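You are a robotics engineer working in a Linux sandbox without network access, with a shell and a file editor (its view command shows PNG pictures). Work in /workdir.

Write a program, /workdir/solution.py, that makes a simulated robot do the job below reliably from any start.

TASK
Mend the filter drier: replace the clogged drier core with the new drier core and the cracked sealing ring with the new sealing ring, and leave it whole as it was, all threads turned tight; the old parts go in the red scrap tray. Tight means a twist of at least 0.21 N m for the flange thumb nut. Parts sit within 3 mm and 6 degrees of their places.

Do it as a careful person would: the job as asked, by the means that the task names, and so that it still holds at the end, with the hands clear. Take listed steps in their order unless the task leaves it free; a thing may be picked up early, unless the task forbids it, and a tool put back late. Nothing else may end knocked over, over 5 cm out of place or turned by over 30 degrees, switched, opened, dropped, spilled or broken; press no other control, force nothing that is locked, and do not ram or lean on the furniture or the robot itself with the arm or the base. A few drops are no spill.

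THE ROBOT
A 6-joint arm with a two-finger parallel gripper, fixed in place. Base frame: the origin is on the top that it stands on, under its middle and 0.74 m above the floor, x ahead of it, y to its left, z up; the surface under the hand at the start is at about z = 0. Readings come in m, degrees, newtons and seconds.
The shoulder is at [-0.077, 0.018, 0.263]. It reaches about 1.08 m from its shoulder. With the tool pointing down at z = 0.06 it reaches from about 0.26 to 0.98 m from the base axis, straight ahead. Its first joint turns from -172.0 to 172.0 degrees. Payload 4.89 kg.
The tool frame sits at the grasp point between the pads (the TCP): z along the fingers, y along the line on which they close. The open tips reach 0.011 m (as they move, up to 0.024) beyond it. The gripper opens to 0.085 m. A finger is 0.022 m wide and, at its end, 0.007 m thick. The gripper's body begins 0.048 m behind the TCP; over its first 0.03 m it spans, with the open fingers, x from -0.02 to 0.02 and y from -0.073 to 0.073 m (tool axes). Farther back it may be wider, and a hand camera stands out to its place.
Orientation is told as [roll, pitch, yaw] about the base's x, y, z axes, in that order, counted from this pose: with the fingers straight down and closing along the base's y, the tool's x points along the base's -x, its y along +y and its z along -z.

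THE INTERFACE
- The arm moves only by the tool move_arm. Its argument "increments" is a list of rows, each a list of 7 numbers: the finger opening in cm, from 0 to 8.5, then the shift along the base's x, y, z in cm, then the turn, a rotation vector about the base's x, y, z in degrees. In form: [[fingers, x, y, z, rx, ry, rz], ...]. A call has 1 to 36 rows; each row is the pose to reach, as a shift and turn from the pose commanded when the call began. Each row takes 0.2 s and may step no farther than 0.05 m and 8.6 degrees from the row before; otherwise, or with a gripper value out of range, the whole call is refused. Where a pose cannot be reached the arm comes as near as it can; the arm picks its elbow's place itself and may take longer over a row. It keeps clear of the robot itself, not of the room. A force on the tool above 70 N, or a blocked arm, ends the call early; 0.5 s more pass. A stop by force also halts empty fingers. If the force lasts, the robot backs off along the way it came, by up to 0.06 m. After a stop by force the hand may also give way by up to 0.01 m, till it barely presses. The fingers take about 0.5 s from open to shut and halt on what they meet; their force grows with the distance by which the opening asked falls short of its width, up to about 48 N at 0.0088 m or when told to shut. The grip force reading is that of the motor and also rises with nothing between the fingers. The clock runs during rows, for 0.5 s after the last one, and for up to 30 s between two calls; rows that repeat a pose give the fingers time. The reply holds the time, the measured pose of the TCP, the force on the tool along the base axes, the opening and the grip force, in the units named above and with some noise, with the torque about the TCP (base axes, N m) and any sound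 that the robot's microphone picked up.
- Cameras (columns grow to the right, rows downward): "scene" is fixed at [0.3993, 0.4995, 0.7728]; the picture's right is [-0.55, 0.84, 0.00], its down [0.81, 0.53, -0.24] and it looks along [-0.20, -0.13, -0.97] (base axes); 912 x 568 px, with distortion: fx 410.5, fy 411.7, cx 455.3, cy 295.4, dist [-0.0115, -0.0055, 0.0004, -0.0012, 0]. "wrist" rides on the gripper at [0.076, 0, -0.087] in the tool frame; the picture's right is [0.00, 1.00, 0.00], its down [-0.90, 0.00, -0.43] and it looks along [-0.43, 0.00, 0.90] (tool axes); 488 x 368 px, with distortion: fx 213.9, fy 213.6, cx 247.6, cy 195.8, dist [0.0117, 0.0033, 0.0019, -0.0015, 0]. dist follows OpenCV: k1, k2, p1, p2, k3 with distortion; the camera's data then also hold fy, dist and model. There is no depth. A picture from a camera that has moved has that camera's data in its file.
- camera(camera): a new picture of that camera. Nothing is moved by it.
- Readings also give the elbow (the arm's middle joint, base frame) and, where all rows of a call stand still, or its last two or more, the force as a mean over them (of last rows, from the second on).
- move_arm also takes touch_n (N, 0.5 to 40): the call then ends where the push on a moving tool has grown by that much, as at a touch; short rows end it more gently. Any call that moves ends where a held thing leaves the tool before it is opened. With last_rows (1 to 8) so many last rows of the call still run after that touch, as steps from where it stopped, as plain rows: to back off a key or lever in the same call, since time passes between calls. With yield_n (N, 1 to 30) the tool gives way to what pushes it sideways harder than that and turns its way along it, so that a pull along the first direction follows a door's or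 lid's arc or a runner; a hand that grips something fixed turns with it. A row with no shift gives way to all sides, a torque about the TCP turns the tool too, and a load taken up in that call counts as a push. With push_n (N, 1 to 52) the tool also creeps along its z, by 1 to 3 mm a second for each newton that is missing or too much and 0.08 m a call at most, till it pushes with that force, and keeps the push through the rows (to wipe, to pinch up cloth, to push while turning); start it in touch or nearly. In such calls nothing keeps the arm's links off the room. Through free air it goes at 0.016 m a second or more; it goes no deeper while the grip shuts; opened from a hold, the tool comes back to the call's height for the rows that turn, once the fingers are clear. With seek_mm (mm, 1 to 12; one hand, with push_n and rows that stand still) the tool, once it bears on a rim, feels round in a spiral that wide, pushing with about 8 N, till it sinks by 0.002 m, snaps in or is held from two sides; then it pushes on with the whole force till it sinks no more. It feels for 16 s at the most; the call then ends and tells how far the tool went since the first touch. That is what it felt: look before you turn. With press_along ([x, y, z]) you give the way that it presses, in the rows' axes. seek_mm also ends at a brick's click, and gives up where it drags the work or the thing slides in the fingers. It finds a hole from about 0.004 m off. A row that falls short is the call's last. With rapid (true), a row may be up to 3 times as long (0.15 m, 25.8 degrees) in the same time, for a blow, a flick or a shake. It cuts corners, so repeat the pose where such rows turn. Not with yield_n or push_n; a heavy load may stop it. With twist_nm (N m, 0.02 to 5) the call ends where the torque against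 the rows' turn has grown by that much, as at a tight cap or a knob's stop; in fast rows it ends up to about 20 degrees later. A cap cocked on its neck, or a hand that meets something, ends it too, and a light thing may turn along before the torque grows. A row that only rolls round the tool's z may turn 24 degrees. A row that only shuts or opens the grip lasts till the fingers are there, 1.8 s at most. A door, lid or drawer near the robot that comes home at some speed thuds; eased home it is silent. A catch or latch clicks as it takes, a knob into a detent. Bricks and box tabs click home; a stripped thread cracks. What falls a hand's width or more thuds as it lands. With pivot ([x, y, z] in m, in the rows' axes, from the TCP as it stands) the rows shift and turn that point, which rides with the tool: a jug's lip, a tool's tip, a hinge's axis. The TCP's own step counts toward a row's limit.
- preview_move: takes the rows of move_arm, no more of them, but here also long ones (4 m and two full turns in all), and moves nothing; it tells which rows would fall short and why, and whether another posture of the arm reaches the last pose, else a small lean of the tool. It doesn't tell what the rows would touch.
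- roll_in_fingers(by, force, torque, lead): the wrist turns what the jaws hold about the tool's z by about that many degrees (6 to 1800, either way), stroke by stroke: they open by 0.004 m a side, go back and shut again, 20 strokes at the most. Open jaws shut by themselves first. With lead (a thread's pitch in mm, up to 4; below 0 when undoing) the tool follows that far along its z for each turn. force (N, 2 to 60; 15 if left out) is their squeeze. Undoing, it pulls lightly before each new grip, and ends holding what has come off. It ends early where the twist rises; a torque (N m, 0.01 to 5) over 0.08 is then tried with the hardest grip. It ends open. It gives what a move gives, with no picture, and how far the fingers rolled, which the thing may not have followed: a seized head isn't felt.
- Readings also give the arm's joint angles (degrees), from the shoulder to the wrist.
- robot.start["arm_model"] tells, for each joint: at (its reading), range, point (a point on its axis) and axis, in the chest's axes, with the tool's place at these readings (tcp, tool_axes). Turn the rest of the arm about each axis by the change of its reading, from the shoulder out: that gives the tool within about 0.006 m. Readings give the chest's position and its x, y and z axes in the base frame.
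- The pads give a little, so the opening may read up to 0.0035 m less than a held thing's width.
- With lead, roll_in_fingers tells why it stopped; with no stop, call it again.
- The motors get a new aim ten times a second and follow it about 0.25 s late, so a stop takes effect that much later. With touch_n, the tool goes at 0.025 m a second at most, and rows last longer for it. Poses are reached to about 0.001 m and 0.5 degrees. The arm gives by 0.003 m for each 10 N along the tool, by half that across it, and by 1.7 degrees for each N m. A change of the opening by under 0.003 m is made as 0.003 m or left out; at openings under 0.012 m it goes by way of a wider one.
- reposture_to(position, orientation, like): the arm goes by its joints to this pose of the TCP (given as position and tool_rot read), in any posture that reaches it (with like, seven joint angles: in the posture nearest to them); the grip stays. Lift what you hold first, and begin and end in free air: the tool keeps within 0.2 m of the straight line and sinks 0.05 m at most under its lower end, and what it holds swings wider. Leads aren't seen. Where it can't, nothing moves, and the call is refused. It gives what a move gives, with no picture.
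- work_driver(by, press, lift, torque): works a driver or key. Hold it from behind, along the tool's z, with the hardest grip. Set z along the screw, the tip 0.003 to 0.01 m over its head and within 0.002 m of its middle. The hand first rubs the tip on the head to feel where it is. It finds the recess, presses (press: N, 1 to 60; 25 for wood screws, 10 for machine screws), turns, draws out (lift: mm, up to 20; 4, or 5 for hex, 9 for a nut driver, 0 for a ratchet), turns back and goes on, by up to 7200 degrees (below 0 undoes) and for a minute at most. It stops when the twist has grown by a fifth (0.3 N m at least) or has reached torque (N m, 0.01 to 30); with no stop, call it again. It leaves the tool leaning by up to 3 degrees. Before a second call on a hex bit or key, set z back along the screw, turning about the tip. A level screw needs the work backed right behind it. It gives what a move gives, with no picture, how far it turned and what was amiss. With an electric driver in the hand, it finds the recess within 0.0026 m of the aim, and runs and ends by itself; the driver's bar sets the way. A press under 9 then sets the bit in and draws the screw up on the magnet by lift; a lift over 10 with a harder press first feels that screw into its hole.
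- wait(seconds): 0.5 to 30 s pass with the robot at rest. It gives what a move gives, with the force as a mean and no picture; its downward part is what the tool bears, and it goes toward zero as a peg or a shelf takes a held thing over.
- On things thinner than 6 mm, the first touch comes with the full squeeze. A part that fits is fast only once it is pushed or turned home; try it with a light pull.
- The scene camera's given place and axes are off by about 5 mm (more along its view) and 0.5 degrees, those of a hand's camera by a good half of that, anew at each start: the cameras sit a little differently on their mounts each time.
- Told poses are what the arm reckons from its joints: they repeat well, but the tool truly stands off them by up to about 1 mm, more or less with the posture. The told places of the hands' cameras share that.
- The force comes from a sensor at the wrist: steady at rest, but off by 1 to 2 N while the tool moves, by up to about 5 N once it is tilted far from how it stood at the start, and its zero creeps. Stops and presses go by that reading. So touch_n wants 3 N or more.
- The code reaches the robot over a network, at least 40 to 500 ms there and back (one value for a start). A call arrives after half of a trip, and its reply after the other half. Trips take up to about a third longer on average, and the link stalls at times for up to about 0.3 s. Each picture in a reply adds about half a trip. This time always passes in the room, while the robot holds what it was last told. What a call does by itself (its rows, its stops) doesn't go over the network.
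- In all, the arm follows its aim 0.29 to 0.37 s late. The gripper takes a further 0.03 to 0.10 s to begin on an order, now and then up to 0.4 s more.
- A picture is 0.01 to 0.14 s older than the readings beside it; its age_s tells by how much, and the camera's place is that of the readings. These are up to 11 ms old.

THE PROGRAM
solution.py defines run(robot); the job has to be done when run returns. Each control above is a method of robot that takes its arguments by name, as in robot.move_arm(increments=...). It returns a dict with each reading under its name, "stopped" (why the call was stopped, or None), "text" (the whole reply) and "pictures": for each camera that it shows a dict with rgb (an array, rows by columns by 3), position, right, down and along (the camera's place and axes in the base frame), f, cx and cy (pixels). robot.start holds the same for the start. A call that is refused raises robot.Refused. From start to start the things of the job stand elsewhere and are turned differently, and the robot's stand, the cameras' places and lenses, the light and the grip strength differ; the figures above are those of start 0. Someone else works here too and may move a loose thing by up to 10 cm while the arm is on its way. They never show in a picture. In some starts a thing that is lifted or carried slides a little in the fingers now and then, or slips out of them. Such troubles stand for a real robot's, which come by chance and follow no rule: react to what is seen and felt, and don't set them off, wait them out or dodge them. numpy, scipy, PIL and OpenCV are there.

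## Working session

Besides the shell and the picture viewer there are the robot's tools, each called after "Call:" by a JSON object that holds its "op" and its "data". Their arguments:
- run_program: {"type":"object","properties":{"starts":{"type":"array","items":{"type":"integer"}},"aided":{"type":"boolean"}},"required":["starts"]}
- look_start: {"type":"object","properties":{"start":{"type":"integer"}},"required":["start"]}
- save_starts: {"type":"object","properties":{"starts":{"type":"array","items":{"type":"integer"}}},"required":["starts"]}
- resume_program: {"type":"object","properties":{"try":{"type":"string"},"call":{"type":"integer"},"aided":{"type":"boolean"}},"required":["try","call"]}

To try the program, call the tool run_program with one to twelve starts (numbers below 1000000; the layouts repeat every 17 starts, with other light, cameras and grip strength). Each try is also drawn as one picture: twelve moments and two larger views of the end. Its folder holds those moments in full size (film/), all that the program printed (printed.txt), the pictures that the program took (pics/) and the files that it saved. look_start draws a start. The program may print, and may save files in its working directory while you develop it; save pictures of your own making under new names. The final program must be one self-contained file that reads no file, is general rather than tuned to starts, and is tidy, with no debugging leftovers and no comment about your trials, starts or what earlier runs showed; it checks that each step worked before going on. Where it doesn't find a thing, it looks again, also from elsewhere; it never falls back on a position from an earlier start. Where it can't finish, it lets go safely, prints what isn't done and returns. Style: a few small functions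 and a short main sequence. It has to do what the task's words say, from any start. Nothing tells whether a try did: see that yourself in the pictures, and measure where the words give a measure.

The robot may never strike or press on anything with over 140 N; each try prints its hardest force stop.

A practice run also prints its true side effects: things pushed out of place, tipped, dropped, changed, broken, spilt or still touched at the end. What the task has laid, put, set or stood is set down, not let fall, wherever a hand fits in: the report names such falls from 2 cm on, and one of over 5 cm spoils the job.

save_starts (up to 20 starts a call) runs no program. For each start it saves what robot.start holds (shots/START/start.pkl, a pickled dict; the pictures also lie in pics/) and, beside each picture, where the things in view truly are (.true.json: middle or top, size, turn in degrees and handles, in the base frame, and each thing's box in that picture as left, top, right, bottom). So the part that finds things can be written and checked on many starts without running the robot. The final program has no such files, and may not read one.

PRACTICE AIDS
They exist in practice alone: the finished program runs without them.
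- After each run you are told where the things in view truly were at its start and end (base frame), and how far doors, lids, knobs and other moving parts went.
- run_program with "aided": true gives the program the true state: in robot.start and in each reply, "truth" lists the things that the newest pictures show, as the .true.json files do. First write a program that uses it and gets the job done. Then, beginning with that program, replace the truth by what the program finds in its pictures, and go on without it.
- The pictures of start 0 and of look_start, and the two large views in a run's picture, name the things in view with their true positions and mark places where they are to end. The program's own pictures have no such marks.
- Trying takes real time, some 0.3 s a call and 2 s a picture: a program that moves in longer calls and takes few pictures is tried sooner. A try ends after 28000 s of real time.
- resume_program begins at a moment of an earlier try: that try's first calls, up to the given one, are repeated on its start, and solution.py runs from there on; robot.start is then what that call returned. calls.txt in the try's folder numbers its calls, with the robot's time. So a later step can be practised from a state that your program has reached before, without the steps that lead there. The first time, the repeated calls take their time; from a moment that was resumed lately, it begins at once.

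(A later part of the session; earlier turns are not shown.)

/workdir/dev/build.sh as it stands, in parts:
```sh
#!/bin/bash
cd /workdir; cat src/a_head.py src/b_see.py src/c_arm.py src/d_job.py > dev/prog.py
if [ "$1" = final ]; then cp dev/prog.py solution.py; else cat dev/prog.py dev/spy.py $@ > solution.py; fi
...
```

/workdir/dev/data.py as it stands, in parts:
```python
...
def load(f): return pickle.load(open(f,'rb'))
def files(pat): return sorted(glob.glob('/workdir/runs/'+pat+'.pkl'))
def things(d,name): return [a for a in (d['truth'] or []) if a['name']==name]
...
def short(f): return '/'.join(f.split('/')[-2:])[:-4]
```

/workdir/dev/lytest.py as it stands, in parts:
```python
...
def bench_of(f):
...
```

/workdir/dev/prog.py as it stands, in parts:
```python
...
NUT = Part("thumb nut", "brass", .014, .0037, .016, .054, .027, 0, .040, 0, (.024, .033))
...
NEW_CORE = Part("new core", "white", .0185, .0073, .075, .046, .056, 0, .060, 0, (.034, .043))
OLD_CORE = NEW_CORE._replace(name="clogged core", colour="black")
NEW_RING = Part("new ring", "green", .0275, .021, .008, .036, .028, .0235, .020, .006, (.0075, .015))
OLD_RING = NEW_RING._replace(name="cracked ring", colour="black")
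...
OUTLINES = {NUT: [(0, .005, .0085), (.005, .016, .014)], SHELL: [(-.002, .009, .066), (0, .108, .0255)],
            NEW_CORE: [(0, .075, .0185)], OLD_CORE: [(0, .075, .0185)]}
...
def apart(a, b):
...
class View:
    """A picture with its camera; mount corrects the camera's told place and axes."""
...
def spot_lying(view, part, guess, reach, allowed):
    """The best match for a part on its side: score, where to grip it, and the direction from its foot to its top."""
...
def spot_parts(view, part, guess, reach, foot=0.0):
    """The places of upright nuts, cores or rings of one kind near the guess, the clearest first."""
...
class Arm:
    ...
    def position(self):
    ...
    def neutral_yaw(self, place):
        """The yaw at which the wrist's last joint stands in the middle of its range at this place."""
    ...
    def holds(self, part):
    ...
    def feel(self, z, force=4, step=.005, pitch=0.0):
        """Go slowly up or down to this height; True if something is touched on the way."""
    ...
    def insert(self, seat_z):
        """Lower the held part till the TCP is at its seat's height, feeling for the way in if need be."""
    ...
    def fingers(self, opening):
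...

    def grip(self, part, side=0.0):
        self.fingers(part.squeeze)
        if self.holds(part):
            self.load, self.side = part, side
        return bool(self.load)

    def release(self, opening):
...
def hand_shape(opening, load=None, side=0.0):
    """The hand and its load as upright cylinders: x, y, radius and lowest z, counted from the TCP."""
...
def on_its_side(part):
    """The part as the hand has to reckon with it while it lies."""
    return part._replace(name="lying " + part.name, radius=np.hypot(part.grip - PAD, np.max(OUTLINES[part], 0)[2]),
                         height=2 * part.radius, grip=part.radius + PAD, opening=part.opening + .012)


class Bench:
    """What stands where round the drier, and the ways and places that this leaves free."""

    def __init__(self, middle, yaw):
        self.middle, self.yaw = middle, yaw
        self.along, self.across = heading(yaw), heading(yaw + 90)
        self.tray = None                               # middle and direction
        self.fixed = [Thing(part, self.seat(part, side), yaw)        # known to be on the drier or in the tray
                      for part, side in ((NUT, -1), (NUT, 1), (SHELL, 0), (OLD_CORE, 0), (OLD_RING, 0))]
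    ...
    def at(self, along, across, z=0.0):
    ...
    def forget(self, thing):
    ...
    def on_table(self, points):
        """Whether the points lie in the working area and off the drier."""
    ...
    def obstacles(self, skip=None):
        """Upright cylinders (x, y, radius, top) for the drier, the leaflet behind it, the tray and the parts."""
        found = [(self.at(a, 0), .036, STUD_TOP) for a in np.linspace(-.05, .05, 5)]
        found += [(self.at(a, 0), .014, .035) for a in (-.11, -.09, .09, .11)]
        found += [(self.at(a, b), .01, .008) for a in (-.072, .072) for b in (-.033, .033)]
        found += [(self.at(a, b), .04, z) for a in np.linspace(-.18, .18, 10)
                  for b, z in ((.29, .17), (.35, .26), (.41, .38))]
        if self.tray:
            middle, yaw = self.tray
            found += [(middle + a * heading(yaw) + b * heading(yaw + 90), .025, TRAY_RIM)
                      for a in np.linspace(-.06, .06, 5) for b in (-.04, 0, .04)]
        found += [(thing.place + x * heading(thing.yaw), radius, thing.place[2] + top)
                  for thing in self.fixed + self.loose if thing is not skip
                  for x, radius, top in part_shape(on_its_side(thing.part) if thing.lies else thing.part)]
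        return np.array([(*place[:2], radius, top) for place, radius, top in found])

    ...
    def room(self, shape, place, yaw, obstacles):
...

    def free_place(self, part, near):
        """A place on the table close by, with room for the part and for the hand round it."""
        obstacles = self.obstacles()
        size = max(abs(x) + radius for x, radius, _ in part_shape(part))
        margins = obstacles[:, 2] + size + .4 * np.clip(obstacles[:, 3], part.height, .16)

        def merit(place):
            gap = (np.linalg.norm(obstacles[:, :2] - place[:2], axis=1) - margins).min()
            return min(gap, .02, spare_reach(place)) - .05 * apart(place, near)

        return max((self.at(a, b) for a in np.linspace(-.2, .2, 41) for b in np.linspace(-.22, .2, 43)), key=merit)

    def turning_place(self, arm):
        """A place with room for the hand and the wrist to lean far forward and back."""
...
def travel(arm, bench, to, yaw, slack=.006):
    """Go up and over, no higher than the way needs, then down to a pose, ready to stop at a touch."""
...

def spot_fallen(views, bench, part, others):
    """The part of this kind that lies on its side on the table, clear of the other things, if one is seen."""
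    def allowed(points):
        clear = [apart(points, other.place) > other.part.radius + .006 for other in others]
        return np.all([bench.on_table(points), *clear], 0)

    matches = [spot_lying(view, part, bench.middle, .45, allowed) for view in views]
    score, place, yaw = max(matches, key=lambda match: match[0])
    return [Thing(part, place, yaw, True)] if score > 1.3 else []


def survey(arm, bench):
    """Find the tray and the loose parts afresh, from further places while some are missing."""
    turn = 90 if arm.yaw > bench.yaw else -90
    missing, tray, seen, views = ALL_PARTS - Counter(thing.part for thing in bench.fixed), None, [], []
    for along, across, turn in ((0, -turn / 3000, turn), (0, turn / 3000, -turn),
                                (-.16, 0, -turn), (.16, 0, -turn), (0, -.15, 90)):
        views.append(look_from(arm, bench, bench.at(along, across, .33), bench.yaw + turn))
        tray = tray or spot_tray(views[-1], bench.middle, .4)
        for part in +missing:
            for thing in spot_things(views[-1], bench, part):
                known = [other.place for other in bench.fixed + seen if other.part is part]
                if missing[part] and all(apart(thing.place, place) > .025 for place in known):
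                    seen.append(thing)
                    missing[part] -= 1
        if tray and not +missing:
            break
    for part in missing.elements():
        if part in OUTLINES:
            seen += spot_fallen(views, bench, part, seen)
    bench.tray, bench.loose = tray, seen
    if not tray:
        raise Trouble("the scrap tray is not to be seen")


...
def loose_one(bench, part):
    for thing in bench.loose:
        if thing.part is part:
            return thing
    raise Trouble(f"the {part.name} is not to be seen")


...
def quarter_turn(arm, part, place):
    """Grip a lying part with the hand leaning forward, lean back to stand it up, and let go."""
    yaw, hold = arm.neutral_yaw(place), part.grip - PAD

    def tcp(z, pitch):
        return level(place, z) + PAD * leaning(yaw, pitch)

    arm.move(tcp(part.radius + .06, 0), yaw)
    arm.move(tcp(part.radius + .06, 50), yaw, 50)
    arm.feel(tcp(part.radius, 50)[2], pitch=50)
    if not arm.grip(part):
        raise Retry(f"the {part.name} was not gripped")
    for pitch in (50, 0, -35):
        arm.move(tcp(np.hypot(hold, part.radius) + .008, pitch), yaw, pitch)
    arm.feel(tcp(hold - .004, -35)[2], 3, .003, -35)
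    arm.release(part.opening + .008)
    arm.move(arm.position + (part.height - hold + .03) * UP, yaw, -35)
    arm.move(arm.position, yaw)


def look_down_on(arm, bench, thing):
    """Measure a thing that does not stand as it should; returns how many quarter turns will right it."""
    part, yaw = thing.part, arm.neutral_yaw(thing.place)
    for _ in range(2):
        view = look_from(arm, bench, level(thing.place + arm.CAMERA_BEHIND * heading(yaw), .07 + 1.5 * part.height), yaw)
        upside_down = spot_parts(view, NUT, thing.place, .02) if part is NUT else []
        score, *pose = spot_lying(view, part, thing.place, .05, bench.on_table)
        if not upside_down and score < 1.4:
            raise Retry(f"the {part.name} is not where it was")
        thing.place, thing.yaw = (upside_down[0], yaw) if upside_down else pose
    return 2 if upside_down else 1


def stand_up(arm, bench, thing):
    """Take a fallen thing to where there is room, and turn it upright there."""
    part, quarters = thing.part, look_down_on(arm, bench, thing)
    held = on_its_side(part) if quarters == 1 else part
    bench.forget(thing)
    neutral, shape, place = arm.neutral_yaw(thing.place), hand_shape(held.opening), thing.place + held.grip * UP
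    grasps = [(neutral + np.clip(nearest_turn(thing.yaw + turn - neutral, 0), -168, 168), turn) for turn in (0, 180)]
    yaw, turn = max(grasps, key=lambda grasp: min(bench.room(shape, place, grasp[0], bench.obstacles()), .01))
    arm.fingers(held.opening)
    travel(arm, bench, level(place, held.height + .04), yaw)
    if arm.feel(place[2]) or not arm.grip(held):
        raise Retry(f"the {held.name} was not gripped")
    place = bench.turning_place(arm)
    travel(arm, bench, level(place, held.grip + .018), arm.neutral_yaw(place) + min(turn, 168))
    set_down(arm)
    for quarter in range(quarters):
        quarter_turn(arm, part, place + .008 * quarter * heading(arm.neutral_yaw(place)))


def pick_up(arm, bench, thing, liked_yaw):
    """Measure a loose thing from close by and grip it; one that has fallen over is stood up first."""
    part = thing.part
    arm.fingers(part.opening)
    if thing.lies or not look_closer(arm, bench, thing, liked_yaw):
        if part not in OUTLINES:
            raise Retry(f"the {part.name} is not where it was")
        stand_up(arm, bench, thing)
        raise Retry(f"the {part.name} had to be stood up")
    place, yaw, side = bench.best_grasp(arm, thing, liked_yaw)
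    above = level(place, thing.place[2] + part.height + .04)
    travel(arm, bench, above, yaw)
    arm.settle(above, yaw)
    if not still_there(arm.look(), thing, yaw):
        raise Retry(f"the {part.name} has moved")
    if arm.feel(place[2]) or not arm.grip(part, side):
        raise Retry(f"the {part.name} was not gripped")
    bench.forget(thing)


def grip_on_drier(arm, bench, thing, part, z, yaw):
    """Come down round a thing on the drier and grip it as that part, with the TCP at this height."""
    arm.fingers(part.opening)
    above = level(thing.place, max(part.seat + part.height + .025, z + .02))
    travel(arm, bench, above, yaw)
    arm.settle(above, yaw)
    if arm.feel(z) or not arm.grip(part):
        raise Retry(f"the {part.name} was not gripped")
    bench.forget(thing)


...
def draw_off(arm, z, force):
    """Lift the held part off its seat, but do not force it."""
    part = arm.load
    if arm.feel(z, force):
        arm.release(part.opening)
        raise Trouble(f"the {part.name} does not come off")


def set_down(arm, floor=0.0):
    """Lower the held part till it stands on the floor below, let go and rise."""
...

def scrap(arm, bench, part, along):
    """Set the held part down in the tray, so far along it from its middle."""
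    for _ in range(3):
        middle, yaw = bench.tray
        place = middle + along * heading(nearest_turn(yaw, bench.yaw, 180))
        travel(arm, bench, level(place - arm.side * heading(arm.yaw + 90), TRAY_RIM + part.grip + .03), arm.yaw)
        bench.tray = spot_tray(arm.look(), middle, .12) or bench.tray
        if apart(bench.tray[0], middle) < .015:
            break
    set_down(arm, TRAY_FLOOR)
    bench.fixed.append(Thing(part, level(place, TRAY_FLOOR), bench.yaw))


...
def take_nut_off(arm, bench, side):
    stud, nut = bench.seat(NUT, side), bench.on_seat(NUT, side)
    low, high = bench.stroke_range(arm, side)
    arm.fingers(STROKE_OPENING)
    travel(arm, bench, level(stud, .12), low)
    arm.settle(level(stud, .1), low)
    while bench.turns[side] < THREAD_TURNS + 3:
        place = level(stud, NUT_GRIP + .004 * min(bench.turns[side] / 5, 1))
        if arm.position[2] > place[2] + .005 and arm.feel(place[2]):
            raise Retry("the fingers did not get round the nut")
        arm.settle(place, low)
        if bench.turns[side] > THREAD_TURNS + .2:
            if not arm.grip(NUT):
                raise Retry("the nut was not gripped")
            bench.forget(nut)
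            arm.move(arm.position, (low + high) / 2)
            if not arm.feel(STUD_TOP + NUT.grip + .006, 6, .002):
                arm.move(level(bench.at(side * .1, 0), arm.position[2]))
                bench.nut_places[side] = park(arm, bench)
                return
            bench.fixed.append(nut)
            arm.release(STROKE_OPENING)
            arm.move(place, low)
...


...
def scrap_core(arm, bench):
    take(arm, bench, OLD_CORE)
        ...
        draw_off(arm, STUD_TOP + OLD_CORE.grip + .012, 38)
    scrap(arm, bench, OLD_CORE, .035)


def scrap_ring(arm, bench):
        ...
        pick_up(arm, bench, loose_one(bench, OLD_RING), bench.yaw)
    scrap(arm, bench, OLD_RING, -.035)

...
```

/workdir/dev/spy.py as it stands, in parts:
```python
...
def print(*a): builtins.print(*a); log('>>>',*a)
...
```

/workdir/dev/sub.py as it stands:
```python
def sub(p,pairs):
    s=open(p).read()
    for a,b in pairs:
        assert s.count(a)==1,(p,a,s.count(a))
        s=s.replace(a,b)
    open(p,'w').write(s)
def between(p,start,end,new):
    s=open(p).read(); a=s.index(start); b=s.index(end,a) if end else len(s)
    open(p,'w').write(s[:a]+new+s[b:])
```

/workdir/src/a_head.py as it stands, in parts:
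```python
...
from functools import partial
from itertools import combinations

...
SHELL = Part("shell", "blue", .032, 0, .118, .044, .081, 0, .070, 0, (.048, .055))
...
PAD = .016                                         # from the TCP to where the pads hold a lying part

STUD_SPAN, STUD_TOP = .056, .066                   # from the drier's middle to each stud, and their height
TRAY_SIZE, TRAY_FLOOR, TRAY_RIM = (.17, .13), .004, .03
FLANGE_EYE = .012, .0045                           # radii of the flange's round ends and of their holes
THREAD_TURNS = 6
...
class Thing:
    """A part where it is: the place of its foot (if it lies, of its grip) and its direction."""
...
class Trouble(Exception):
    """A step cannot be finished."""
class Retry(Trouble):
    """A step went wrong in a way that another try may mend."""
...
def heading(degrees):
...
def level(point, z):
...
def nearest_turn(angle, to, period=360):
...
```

View /workdir/m1.png

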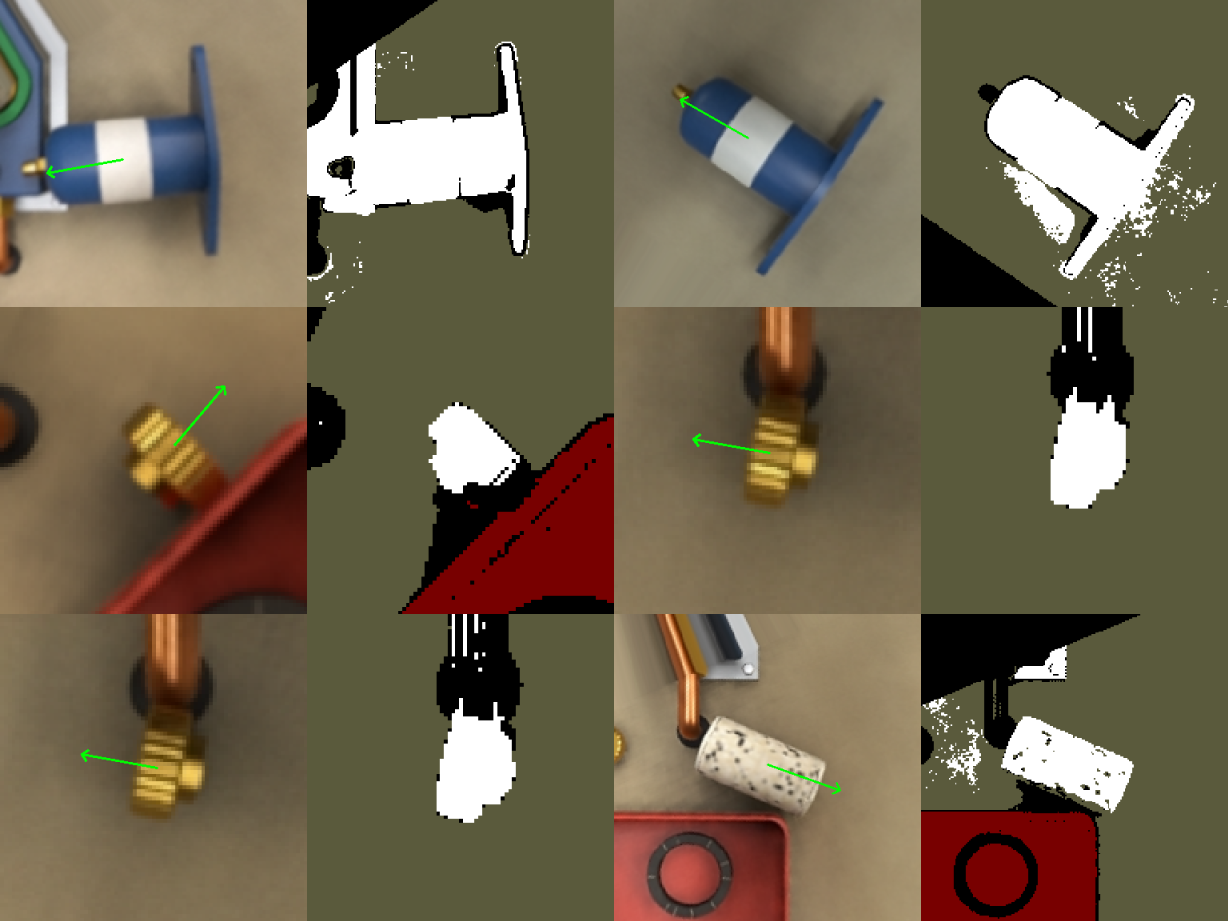

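```bash
cd /workdir && cat > dev/fptest.py <<'E'
import sys; sys.path.insert(0,'/workdir/dev')
from prog import *; from data import *
from lytest import bench_of
from multiprocessing import Pool
N={'flange thumb nut':NUT,'new drier core':NEW_CORE,'clogged drier core':OLD_CORE,'new sealing ring':NEW_RING,'cracked sealing ring':OLD_RING}
def one(f):
    d=load(f); v=View(d['pic'],d['mount']); b=bench_of(f); out=[]
    if not d['truth']: return out
    loc=lambda p: np.round([(p-b.middle)@b.along,(p-b.middle)@b.across],3).tolist()
    for n,part in N.items():
        T=[cen(a) for a in things(d,n)]
        for p in spot_parts(v,part,b.middle,.09,.036):
            e=min([apart(p,t) for t in T],default=9)
            if not b.on_table(p) and (e>.025 or 'start222' in f and part is OLD_CORE): out.append(('block',part.name,short(f),round(e,3),loc(p)))
        if part in OUTLINES:
            others=[(cen(a),N[a['name']].radius) for a in d['truth'] if a['name'] in N]
            allowed=lambda P: np.all([b.on_table(P)]+[apart(P,c)>r+.006 for c,r in others],0)
            sc,pl,yw=spot_lying(v,part,b.middle,.45,allowed); out.append(('lying',part.name,short(f),round(float(sc),2),loc(pl)))
    return out
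if __name__=='__main__':
    fs=files('034_*/p*survey')[::5]+files('034_start222/p1[12]*survey')
    R=sum(Pool(2).map(one,fs),[]); print(len(fs))
    for part in N.values():
        print(part.name,'block',[x[2:] for x in R if x[0]=='block' and x[1]==part.name][:8])
        print('   lying',[(x[3],x[4]) for x in sorted([x for x in R if x[0]=='lying' and x[1]==part.name],key=lambda x:-x[3])[:9]])
E
time python3 dev/fptest.py 2>&1 | sed 's/np.float64//g'
```

```text
71
thumb nut block [('034_start218/p121_survey', (0.145), [0.001, -0.006]), ('034_start219/p159_survey', (0.141), [-0.004, 0.004]), ('034_start220/p144_survey', (0.14), [-0.004, 0.003]), ('034_start221/p130_survey', (0.137), [-0.005, 0.002]), ('034_start223/p172_survey', (0.139), [0.002, -0.006]), ('034_start224/p174_survey', (0.138), [-0.004, -0.003]), ('034_start224/p217_survey', (0.14), [-0.005, 0.003]), ('034_start225/p170_survey', (0.139), [0.005, -0.002])]
   lying [(1.44, [-0.282, -0.128]), (1.43, [0.166, 0.145]), (1.38, [-0.282, -0.127]), (1.35, [-0.296, 0.156]), (1.32, [-0.125, -0.096]), (1.3, [0.181, -0.085]), (1.27, [0.093, 0.0]), (1.27, [-0.291, 0.127]), (1.26, [-0.086, -0.001])]
new core block []
   lying [(1.48, [-0.353, -0.215]), (1.47, [-0.35, 0.046]), (1.46, [-0.198, -0.137]), (1.45, [-0.358, -0.208]), (1.45, [-0.353, -0.218]), (1.45, [-0.291, 0.152]), (1.43, [-0.362, -0.196]), (1.43, [-0.358, -0.215]), (1.43, [-0.353, 0.042])]
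clogged core block []
   lying [(1.38, [0.124, 0.185]), (1.31, [0.192, 0.201]), (1.31, [-0.337, 0.218]), (1.31, [-0.216, 0.204]), (1.3, [0.201, 0.196]), (1.29, [-0.121, 0.194]), (1.28, [0.135, 0.189]), (1.28, [0.349, 0.224]), (1.27, [0.183, 0.198])]
new ring block []
   lying []
cracked ring block []
   lying []
real	2m55.033s
user	5m27.615s
sys	0m6.303s
```

```bash
cd /workdir && python3 - <<'E'
import sys; sys.path.insert(0,'dev')
from sub import *
sub('src/a_head.py',[
('from itertools import combinations','from itertools import combinations, product'),
('''STUD_SPAN, STUD_TOP = .056, .066                   # from the drier's middle to each stud, and their height
''','''STUD_SPAN, STUD_TOP = .056, .066                   # from the drier's middle to each stud, and their height
BLOCK_TOP = .036
'''),
])
sub('src/c_arm.py',[
('''    def grip(self, part, side=0.0):
        self.fingers(part.squeeze)
        if self.holds(part):
            self.load, self.side = part, side
        return bool(self.load)
''','''    def grip(self, part, z, side=0.0, pitch=0.0, slack=.004):
        """Lower the open fingers round a part till the TCP is at this height, and take hold."""
        if self.position[2] > z + .002:
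            self.feel(z, pitch=pitch)
        if self.position[2] < z + slack:
            self.fingers(part.squeeze)
        if not self.holds(part):
            raise Retry(f"the {part.name} was not gripped")
        self.load, self.side = part, side
'''),
('''                         height=2 * part.radius, grip=part.radius + PAD, opening=part.opening + .012)
''','''                         height=2 * part.radius, grip=part.radius + PAD)


def lying_grips(part):
    """Ways to grip a lying part: the hand's turn from its axis, the offsets along and across that, and the span."""
    middle, give = part.height / 2 - (part.grip - PAD), min(.02, .35 * part.height)
    crosswise = [(turn, shift, 0, np.mean(part.width)) for shift in (0, -give, give) for turn in (0, 180)]
    endwise = [(turn, middle, shift, part.height) for shift in (0, -.007, .007) for turn in (90, -90)]
    return crosswise + endwise * (part is not SHELL)
'''),
('''        found += [(self.at(a, 0), .014, .035) for a in (-.11, -.09, .09, .11)]
''','''        found += [(self.at(side * a, 0), radius, BLOCK_TOP) for side in (-1, 1)
                  for a, radius in ((.08, .012), (.095, .009), (.107, .009), (.119, .009))]
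'''),
('''            found += [(middle + a * heading(yaw) + b * heading(yaw + 90), .025, TRAY_RIM)
                      for a in np.linspace(-.06, .06, 5) for b in (-.04, 0, .04)]
''','''            found += [(middle + .01 * (a * heading(yaw) + b * heading(yaw + 90)), .008,
                       TRAY_RIM if abs(a) == 8 or abs(b) == 6 else TRAY_FLOOR) for a in range(-8, 9) for b in range(-6, 7)]
'''),
('''    def free_place(self, part, near):''','''    def best_lying_grasp(self, arm, thing, grips):
        """Of these grips on a fallen thing, the first that has room, or the roomiest; with the opening for it."""
        obstacles, z = self.obstacles(thing), on_its_side(thing.part).grip

        def merit(choice):
            place, yaw = hand_over(arm, thing.place, thing.yaw, choice[0])
            return min(self.room(hand_shape(choice[1]), level(place, z), yaw, obstacles), .004)

        return max(((grip, min(grip[3] + play, .085)) for grip, play in product(grips, (.028, .012))), key=merit)

    def free_place(self, part, near):'''),
('''class Bench:''','''def hand_over(arm, place, yaw, grip):
    """The TCP's place and yaw for this grip on a part that lies there in that direction."""
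    turn, along, across, _ = grip
    neutral = arm.neutral_yaw(place)
    roll = np.clip(nearest_turn(yaw + turn - neutral, 0), 4 - arm.ROLL_LIMIT, arm.ROLL_LIMIT - 4)
    return place + along * heading(yaw) + across * heading(yaw + 90), neutral + roll


class Bench:'''),
])
between('src/d_job.py','def spot_fallen','def survey','''def spot_fallen(views, bench, part, others):
    """The part of this kind that has dropped onto the drier's block or lies on its side, if one is seen."""
    def clear(points):
        gaps = [apart(points, other.place) - other.part.radius - .006 for other in others if other.part is not SHELL]
        return np.min([apart(points, bench.middle) - .03, *gaps], 0) > 0

    for view in views if part is not SHELL else []:
        for place in filter(clear, spot_parts(view, part, bench.middle, .11, BLOCK_TOP)):
            return [Thing(part, place, bench.yaw)]
    matches = [spot_lying(view, part, bench.middle, .45, lambda points: bench.on_table(points) & clear(points))
               for view in views if part in OUTLINES]
    return [Thing(part, *pose, True) for score, *pose in sorted(matches, key=lambda match: -match[0])[:1] if score > 1.3]


''')
sub('src/d_job.py',[
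('''        if part in OUTLINES:
            seen += spot_fallen(views, bench, part, seen)
''','''        seen += spot_fallen(views, bench, part, bench.fixed + seen)
'''),
('''    raise Trouble(f"the {part.name} is not to be seen")''','''    raise Retry(f"the {part.name} is not to be seen")'''),
('''    arm.feel(tcp(part.radius, 50)[2], pitch=50)
    if not arm.grip(part):
        raise Retry(f"the {part.name} was not gripped")
''','''    arm.grip(part, tcp(part.radius, 50)[2], pitch=50, slack=.012)
'''),
('''    yaw, hold = arm.neutral_yaw(place), part.grip - PAD

''','''    yaw, hold = arm.neutral_yaw(place), part.grip - PAD
    arm.fingers(part.opening + .012)

'''),
('score < 1.4','score < 1.3'),
('''    if arm.feel(place[2]) or not arm.grip(part, side):
        raise Retry(f"the {part.name} was not gripped")
''','''    arm.grip(part, place[2], side)
'''),
('''    if arm.feel(z) or not arm.grip(part):
        raise Retry(f"the {part.name} was not gripped")
''','''    arm.grip(part, z)
'''),
('''        raise Trouble(f"the {part.name} does not come off")''','''        raise Retry(f"the {part.name} does not come off")'''),
('''            if not arm.grip(NUT):
                raise Retry("the nut was not gripped")
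''','''            arm.grip(NUT, place[2])
'''),
('''def scrap(arm, bench, part, along):
    """Set the held part down in the tray, so far along it from its middle."""
    for _ in range(3):
        middle, yaw = bench.tray
        place = middle + along * heading(nearest_turn(yaw, bench.yaw, 180))
''','''def scrap(arm, bench, part):
    """Set the held part down in the tray: the core at its far end, the ring at the end that the core leaves free."""
    cores = [thing.place for thing in bench.fixed + bench.loose if thing.part is OLD_CORE]
    for _ in range(3):
        middle, yaw = bench.tray
        ends = middle + .035 * heading(yaw), middle - .035 * heading(yaw)
        place = max(ends, key=lambda end: apart(end, cores[0] if cores else bench.middle))
'''),
('scrap(arm, bench, OLD_CORE, .035)','scrap(arm, bench, OLD_CORE)'),
('scrap(arm, bench, OLD_RING, -.035)','scrap(arm, bench, OLD_RING)'),
])
between('src/d_job.py','def stand_up','def pick_up','''def stand_up(arm, bench, thing):
    """Take a fallen thing to where there is room, lay it out in line with the arm and turn it upright."""
    part, quarters = thing.part, look_down_on(arm, bench, thing)
    grips = lying_grips(part) if quarters == 1 else [(turn, 0, 0, 2 * part.radius) for turn in range(0, 360, 30)]
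    grip, opening = bench.best_lying_grasp(arm, thing, grips)
    held = on_its_side(part) if quarters == 1 else part
    place, yaw = hand_over(arm, thing.place, thing.yaw, grip)
    arm.fingers(opening)
    travel(arm, bench, level(place, held.height + .04), yaw)
    arm.grip(held._replace(opening=opening, width=(grip[3] - .005, grip[3] + .005)), held.grip, slack=.015)
    arm.load = arm.load._replace(grip=arm.position[2])
    bench.forget(thing)
    draw_off(arm, arm.position[2] + .03, 15)
    place = bench.turning_place(arm)
    over, yaw = hand_over(arm, place, arm.neutral_yaw(place), grip)
    travel(arm, bench, level(over, arm.load.grip + .018), yaw)
    set_down(arm)
    for quarter in range(quarters):
        quarter_turn(arm, part, place + .008 * quarter * heading(arm.neutral_yaw(place)))


''')
E
dev/build.sh; python3 - <<'E'
import sys,time; sys.path.insert(0,'/workdir/dev')
from prog import *; from data import *
from lytest import bench_of
fs=files('034_start222/p1[12]*survey')[-5:]; b=bench_of(fs[0]); V=[View(load(f)['pic'],load(f)['mount']) for f in fs]
t=time.time(); print(spot_fallen(V,b,OLD_CORE,[]),time.time()-t)
fs=files('034_start228/p1[12]*survey')[-5:]; b=bench_of(fs[0]); V=[View(load(f)['pic'],load(f)['mount']) for f in fs]
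print(spot_fallen(V,b,OLD_CORE,[]))
E
```

```text
1091 dev/prog.py
[Thing(part=Part(name='clogged core', colour='black', radius=0.0185, bore=0.0073, height=0.075, seat=0.046, grip=0.056, side=0, opening=0.06, squeeze=0, width=(0.034, 0.043)), place=array([0.22329714, 0.63041769, 0.036     ]), yaw=np.float64(90.2185515314145), lies=False)] 0.16167211532592773
[Thing(part=Part(name='clogged core', colour='black', radius=0.0185, bore=0.0073, height=0.075, seat=0.046, grip=0.056, side=0, opening=0.06, squeeze=0, width=(0.034, 0.043)), place=array([ 0.77131275, -0.37148543,  0.        ]), yaw=20, lies=True)]
```

```bash
cd /workdir && wc -l src/*.py && cat src/a_head.py src/b_see.py
```

```text
   92 src/a_head.py
  220 src/b_see.py
  310 src/c_arm.py
  469 src/d_job.py
 1091 total
"""Mend the filter drier: fit the new core and sealing ring, and scrap the old ones."""
from collections import Counter, namedtuple
from dataclasses import dataclass
from functools import partial
from itertools import combinations, product

import cv2
import numpy as np
from scipy import ndimage
from scipy.optimize import least_squares
from scipy.signal import fftconvolve
from scipy.spatial.transform import Rotation

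UP = np.array([0.0, 0.0, 1.0])
BASE_AXIS = np.array([.06, 0.0, 0.0])             # where the arm's first joint stands

# Sizes in m. seat: height of the part's foot on the drier. grip: height of the TCP over the foot.
# side: from the TCP to the part's axis. opening and squeeze: the finger openings asked round the
# part and on it. width: what a good hold reads.
Part = namedtuple("Part", "name colour radius bore height seat grip side opening squeeze width")
NUT = Part("thumb nut", "brass", .014, .0037, .016, .054, .027, 0, .040, 0, (.024, .033))
SHELL = Part("shell", "blue", .032, 0, .118, .044, .081, 0, .070, 0, (.048, .055))
NEW_CORE = Part("new core", "white", .0185, .0073, .075, .046, .056, 0, .060, 0, (.034, .043))
OLD_CORE = NEW_CORE._replace(name="clogged core", colour="black")
NEW_RING = Part("new ring", "green", .0275, .021, .008, .036, .028, .0235, .020, .006, (.0075, .015))
OLD_RING = NEW_RING._replace(name="cracked ring", colour="black")
SQUASHED_RING = OLD_RING._replace(radius=.036, grip=.027, side=0, opening=.065, squeeze=.024, width=(.025, .06))
ALL_PARTS = Counter([NUT, NUT, SHELL, NEW_CORE, OLD_CORE, NEW_RING, OLD_RING])

# Each part as it looks lying on its side: boxes (from, to, half width) along its axis, from its foot.
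OUTLINES = {NUT: [(0, .005, .0085), (.005, .016, .014)], SHELL: [(-.002, .009, .066), (0, .108, .0255)],
            NEW_CORE: [(0, .075, .0185)], OLD_CORE: [(0, .075, .0185)]}
SIDE_COLOURS = {NUT: ["brass"], SHELL: ["blue", "white"], NEW_CORE: ["white"], OLD_CORE: ["speckled"]}
PAD = .016                                         # from the TCP to where the pads hold a lying part

STUD_SPAN, STUD_TOP = .056, .066                   # from the drier's middle to each stud, and their height
BLOCK_TOP = .036
TRAY_SIZE, TRAY_FLOOR, TRAY_RIM = (.17, .13), .004, .03
FLANGE_EYE = .012, .0045                           # radii of the flange's round ends and of their holes
THREAD_TURNS = 6
NUT_GRIP, STROKE_OPENING = .081, .036              # the TCP's height and the fingers' opening at a seated nut
HIGH, LOW = .42, .2                                # heights of the TCP that clear everything, and the drier
TRIES = 10
TIGHT = .36                                        # N m, with a margin over what is asked


@dataclass(eq=False)
class Thing:
    """A part where it is: the place of its foot (if it lies, of its grip) and its direction."""
    part: Part
    place: np.ndarray
    yaw: float
    lies: bool = False


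class Trouble(Exception):
    """A step cannot be finished."""


class Retry(Trouble):
    """A step went wrong in a way that another try may mend."""


class Slip(Retry):
    """The part in the fingers has shifted or is gone."""


def heading(degrees):
    return np.array([np.cos(np.radians(degrees)), np.sin(np.radians(degrees)), 0.0])


def bearing(vector):
    return np.degrees(np.arctan2(vector[1], vector[0]))


def level(point, z):
    return np.array([point[0], point[1], z])


def apart(a, b):
    return np.linalg.norm(np.subtract(a, b)[..., :2], axis=-1)


def leaning(yaw, pitch):
    """The direction from the fingers to the wrist."""
    return np.sin(np.radians(pitch)) * heading(yaw) + np.cos(np.radians(pitch)) * UP


def nearest_turn(angle, to, period=360):
    return to + (angle - to + period / 2) % period - period / 2


# ---------------------------------------------------------------- seeing

class View:
    """A picture with its camera; mount corrects the camera's told place and axes."""

    def __init__(self, picture, mount=np.zeros(6)):
        axes = np.array([picture["right"], picture["down"], picture["along"]])
        self.picture = picture
        self.rgb = np.float32(picture["rgb"])
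        self.eye = picture["position"] + mount[:3] @ axes
        self.axes = Rotation.from_rotvec(mount[3:]).as_matrix() @ axes
        r, g, b = sample = self.rgb[::4, ::4].reshape(-1, 3).T
        tan = (g > 70) & (r > g) & (r < 1.4 * g) & (b < .88 * g) & (b > .6 * g)
        self.table = np.median(sample[:, tan] if tan.any() else sample, 1)

    def pixels(self, points):
        lens = self.picture
        x, y, depth = np.moveaxis((points - self.eye) @ self.axes.T, -1, 0)
        x, y = np.clip(np.array([x, y]) / np.maximum(depth, 1e-4), -2, 2)
        k1, k2, p1, p2, k3 = lens["dist"]
        r = x * x + y * y
        column = lens["f"] * (x * k + 2 * p1 * x * y + p2 * (r + 2 * x * x)) + lens["cx"]
        row = lens["fy"] * (y * k + 2 * p2 * x * y + p1 * (r + 2 * y * y)) + lens["cy"]
        return np.stack([column, row], -1)

    def shows(self, points, margin=0):
        pixels = self.pixels(points)
        return ((pixels > margin) & (pixels + margin < self.rgb.shape[1::-1])).all(-1)


class Plan:
    """What a view shows of a level square, redrawn as if seen from straight above."""

    def __init__(self, view, middle, half, cell):
        steps = np.arange(-round(half / cell), round(half / cell) + 1) * cell
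        self.cell = cell
        self.points = middle + np.stack([*np.meshgrid(steps, steps), np.zeros((len(steps),) * 2)], -1)
        self.offset = np.hypot(steps, steps[:, None])
        self.shown = view.shows(self.points)
        pixels = np.float32(view.pixels(self.points))
        self.rgb = cv2.remap(view.rgb, pixels, None, cv2.INTER_LINEAR, borderMode=cv2.BORDER_REPLICATE)
        self.table = view.table

    def colour(self, name):
        """The cells of one colour; pale colours are judged against the table's."""
        r, g, b = np.moveaxis(self.rgb + 10, -1, 0)
        redder, light, bluer = np.moveaxis(np.log((self.rgb + 10) / (self.table + 10)), -1, 0)
        redder, bluer = redder - light, bluer - light
        return self.shown & {
            "red": (r > 1.6 * g) & (b > .7 * g),
            "green": (g > 1.25 * r) & (g > 1.15 * b),
            "blue": (bluer - redder > .44) & (bluer > .2) & (light > -1.3),
            "table": (abs(redder) < .1) & (abs(bluer) < .1) & (light > -.7),
            "black": (light < -.55) & (abs(redder) < .3),
            "white": (bluer > .03) & (bluer < .35) & (redder > -.25) & (light > -.2),
            "brass": ((bluer < -.15) | (g > 250)) & (abs(redder) < .3),
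            "speckled": self.band(abs(light - self.band(light, 0, .005)), 0, .004) > .12,
        }[name]

    def spokes(self, radius):
        steps = np.arange(-int(radius / self.cell) - 4, int(radius / self.cell) + 5) * self.cell
        return steps + 1j * steps[:, None]

    def band(self, values, inner, outer):
        """The mean of the values in a ring round each cell."""
        radius = abs(self.spokes(outer))
        ring = np.float32((radius >= inner) & (radius <= outer))
        return cv2.filter2D(np.float32(values), -1, ring / ring.sum())

    def roundness(self, *radii):
        """How well the edges round each cell fit circles of these radii; 1 at best."""
        smooth = cv2.GaussianBlur(self.rgb, (0, 0), 1)
        slope = (cv2.Sobel(smooth, -1, 1, 0) + 1j * cv2.Sobel(smooth, -1, 0, 1)) / (8000 * self.cell)
        strongest = ndimage.maximum_filter((abs(slope) ** 2).sum(-1), int(.004 / self.cell) | 1)
        spokes = self.spokes(max(radii))
        rings = [np.exp(-((abs(spokes) - radius) / (1.2 * self.cell)) ** 2) for radius in radii]
        kernel = np.average([ring / ring.sum() for ring in rings], 0, np.sqrt(radii))
        edges = (slope ** 2).sum(-1) / (strongest + 36)
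        return fftconvolve(edges, kernel * np.exp(-2j * np.angle(spokes)), "same").real

    def outline(self, boxes, inside, round_it, step):
        """The best fit of a shape made of boxes to what should be in it and round it: score, place and direction."""
        spokes, best = self.spokes(1.2 * np.abs(boxes).max() + .01), (-1, None, 0)
        for yaw in range(0, 360, step):
            local = spokes * np.exp(-1j * np.radians(yaw))
            gap = np.min([np.maximum.reduce([start - local.real, local.real - end, abs(local.imag) - half])
                          for start, end, half in boxes], 0)
            score = sum(cv2.filter2D(np.float32(values), -1, area / area.sum(), borderType=cv2.BORDER_CONSTANT)
                        for values, area in ((inside, gap < 0), (round_it, (gap > 0) & (gap < .008))))
            if score.max() > best[0]:
                top = self.points.reshape(-1, 3)[score.argmax()]
                near = (score > score.max() - .005) & (np.linalg.norm(self.points - top, axis=-1) < .02)
                best = score.max(), level(self.points[near].mean(0), 0), yaw
        return best

    def peaks(self, score, least, spacing=.02):
        """The places where the score peaks, the best first."""
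        tops = (score == ndimage.maximum_filter(score, int(spacing / self.cell) * 2 + 1)) & (score > least)
        return self.points[tops][np.argsort(-score[tops])]

    def blobs(self, mask, least, most, gap=.01):
        """The points of each patch whose area lies in this range; narrow gaps are bridged."""
        joined = ndimage.binary_dilation(mask, iterations=max(1, int(gap / 2 / self.cell)))
        labels = ndimage.label(joined)[0] * mask
        areas = np.bincount(labels.ravel()) * self.cell ** 2
        return [self.points[labels == i] for i in range(1, len(areas)) if least < areas[i] < most]


def circle(view, guess, radii, reach):
    """The exact middle of level circles near the guess, and how well they fit."""
    plan = Plan(view, guess, reach + max(radii) + .003, .0004)
    score = np.where(plan.offset < reach, plan.roundness(*radii), -1)
    i, j = np.unravel_index(score.argmax(), score.shape)
    top = np.s_[i - 2:i + 3, j - 2:j + 3]
    weights = np.maximum(score[top] - .85 * score[i, j], 1e-9)
    return np.average(plan.points[top].reshape(-1, 3), 0, weights.ravel()), score[i, j]


def long_axis(points):
    offsets = (points - points.mean(0)) @ [1, 1j, 0]
    return np.degrees(np.angle((offsets ** 2).sum())) / 2


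def spot_driers(view):
    """Rough places of blue things of the drier's size that stand on the table, the likeliest first."""
    plan = Plan(view, .06 * UP, 1.0, .003)
    surround = plan.band(plan.colour("table"), .1, .15) / (plan.band(plan.shown, .1, .15) + .01)
    tray = np.minimum(plan.band(plan.colour("red"), .15, .35) / .02, 1)
    fill = np.minimum(plan.band(plan.colour("blue"), 0, .06), .6)
    return plan.peaks(fill * surround * (1 + tray) * (abs(plan.offset - .62) < .28), .15, .15)


def spot_flange(view, guess):
    """The middle and direction of the pair of nuts on the flange, or None."""
    plan = Plan(view, level(guess, STUD_TOP), .15, .001)
    for a, b in combinations(plan.peaks(plan.roundness(NUT.radius), .3)[:6], 2):
        if abs(apart(a, b) - 2 * STUD_SPAN) < .006:
            return level((a + b) / 2, 0), bearing(b - a)
    return None


def calibrate(pictures, middle, yaw):
    """Fit the drier's middle and direction and the hand camera's mount to views of the two nuts."""
    def nut_top(x, side):
        return level(x, STUD_TOP) + side * STUD_SPAN * heading(x[2])

    def misfit(x):
        errors = [(View(picture, x[3:]).pixels(nut_top(x, side)) - pixel) / .3 for picture, side, pixel in seen]
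        return np.concatenate(errors + [x[3:6] / .003, x[6:] / .005])

    x = np.r_[middle[:2], yaw, np.zeros(6)]
    for reach in (.016, .003):
        seen = []
        for picture in pictures:
            view = View(picture, x[3:])
            for side in (-1, 1):
                top, score = circle(view, nut_top(x, side), (NUT.radius, NUT.bore), reach)
                if score > .2:
                    seen.append((picture, side, view.pixels(top)))
        x = least_squares(misfit, x, x_scale=[.001, .001, 1] + [.002] * 6, loss="soft_l1", f_scale=2).x
    if len(seen) < 1.5 * len(pictures) or np.median(abs(misfit(x))) > 2:
        return None
    return level(x, 0), x[2], x[3:]


def spot_tray(view, guess, reach):
    """The middle and direction of the red tray, which may be partly hidden, or None."""
    plan = Plan(view, level(guess, .7 * TRAY_RIM), reach + .11, .003)
    box = -TRAY_SIZE[0] / 2, TRAY_SIZE[0] / 2, TRAY_SIZE[1] / 2
    score, *pose = plan.outline([box], 1.0 * plan.colour("red") - plan.colour("table"), 0 * plan.shown, 5)
    return pose if score > .25 else None


def spot_lying(view, part, guess, reach, allowed):
    """The best match for a part on its side: score, where to grip it, and the direction from its foot to its top."""
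    plan = Plan(view, level(guess, part.radius), reach + part.height, .001 if part is NUT else .002)
    inside = np.any([plan.colour(name) for name in SIDE_COLOURS[part]], 0)
    boxes = np.array(OUTLINES[part]) - (part.grip - PAD) * np.array([1, 1, 0])
    return plan.outline(boxes, inside & allowed(plan.points), (plan.colour("table") | plan.colour("red")) & ~inside, 10)


def spot_parts(view, part, guess, reach, foot=0.0):
    """The places of upright nuts, cores or rings of one kind near the guess, the clearest first."""
    plan = Plan(view, level(guess, foot + part.height), reach + part.radius, .001)
    face = part.bore + .001, part.radius - .001
    score = plan.roundness(part.radius, part.bore) * plan.band(plan.colour(part.colour), *face)
    if part in (NUT, NEW_CORE):
        light = np.log(plan.rgb[..., 1] + 10)
        score *= np.clip((plan.band(light, *face) - plan.band(light, 0, .8 * part.bore)) / .3, 0, 1)
    tops = plan.peaks(score * (plan.offset < reach), .22)
    return [level(circle(view, top, (part.radius, part.bore), .002)[0], foot) for top in tops]


def right_way_up(view, place):
    """Seen at a slant, a nut's bore is in the middle of its wheel only if it stands on its hub."""
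    wheel, bore = (circle(view, place + NUT.height * UP, [radius], .006)[0] for radius in (NUT.radius, NUT.bore))
    return apart(wheel, bore) < .0012


def spot_shell(view, guess, reach, allowed):
    """The rough places of shells that stand, wholly in view, on the allowed part of the table."""
    plan = Plan(view, level(guess, SHELL.height / 2), reach + .08, .002)
    middles = [blob.mean(0) for blob in plan.blobs(plan.colour("blue") & allowed(plan.points), .002, .02, .04)]
    return [level(middle, 0) for middle in middles if view.shows(middle, 45)]


def shell_poses(view, guess):
    """The shell's exact place and direction, from the two eyes of its flange as seen from above."""
    plan = Plan(view, level(guess, .006), .08, .001)
    blob = max(plan.blobs(plan.colour("blue") & (plan.offset < .08), .002, 1), key=len, default=None)
    if blob is None:
        return []
    arm = STUD_SPAN * heading(long_axis(blob))
    (a, fit_a), (b, fit_b) = (circle(view, blob.mean(0) + side * arm, FLANGE_EYE, .012) for side in (-1, 1))
    if min(fit_a, fit_b) < .2 or abs(apart(a, b) - 2 * STUD_SPAN) > .003:
        return []
    return [(level((a + b) / 2, 0), bearing(b - a))]
```

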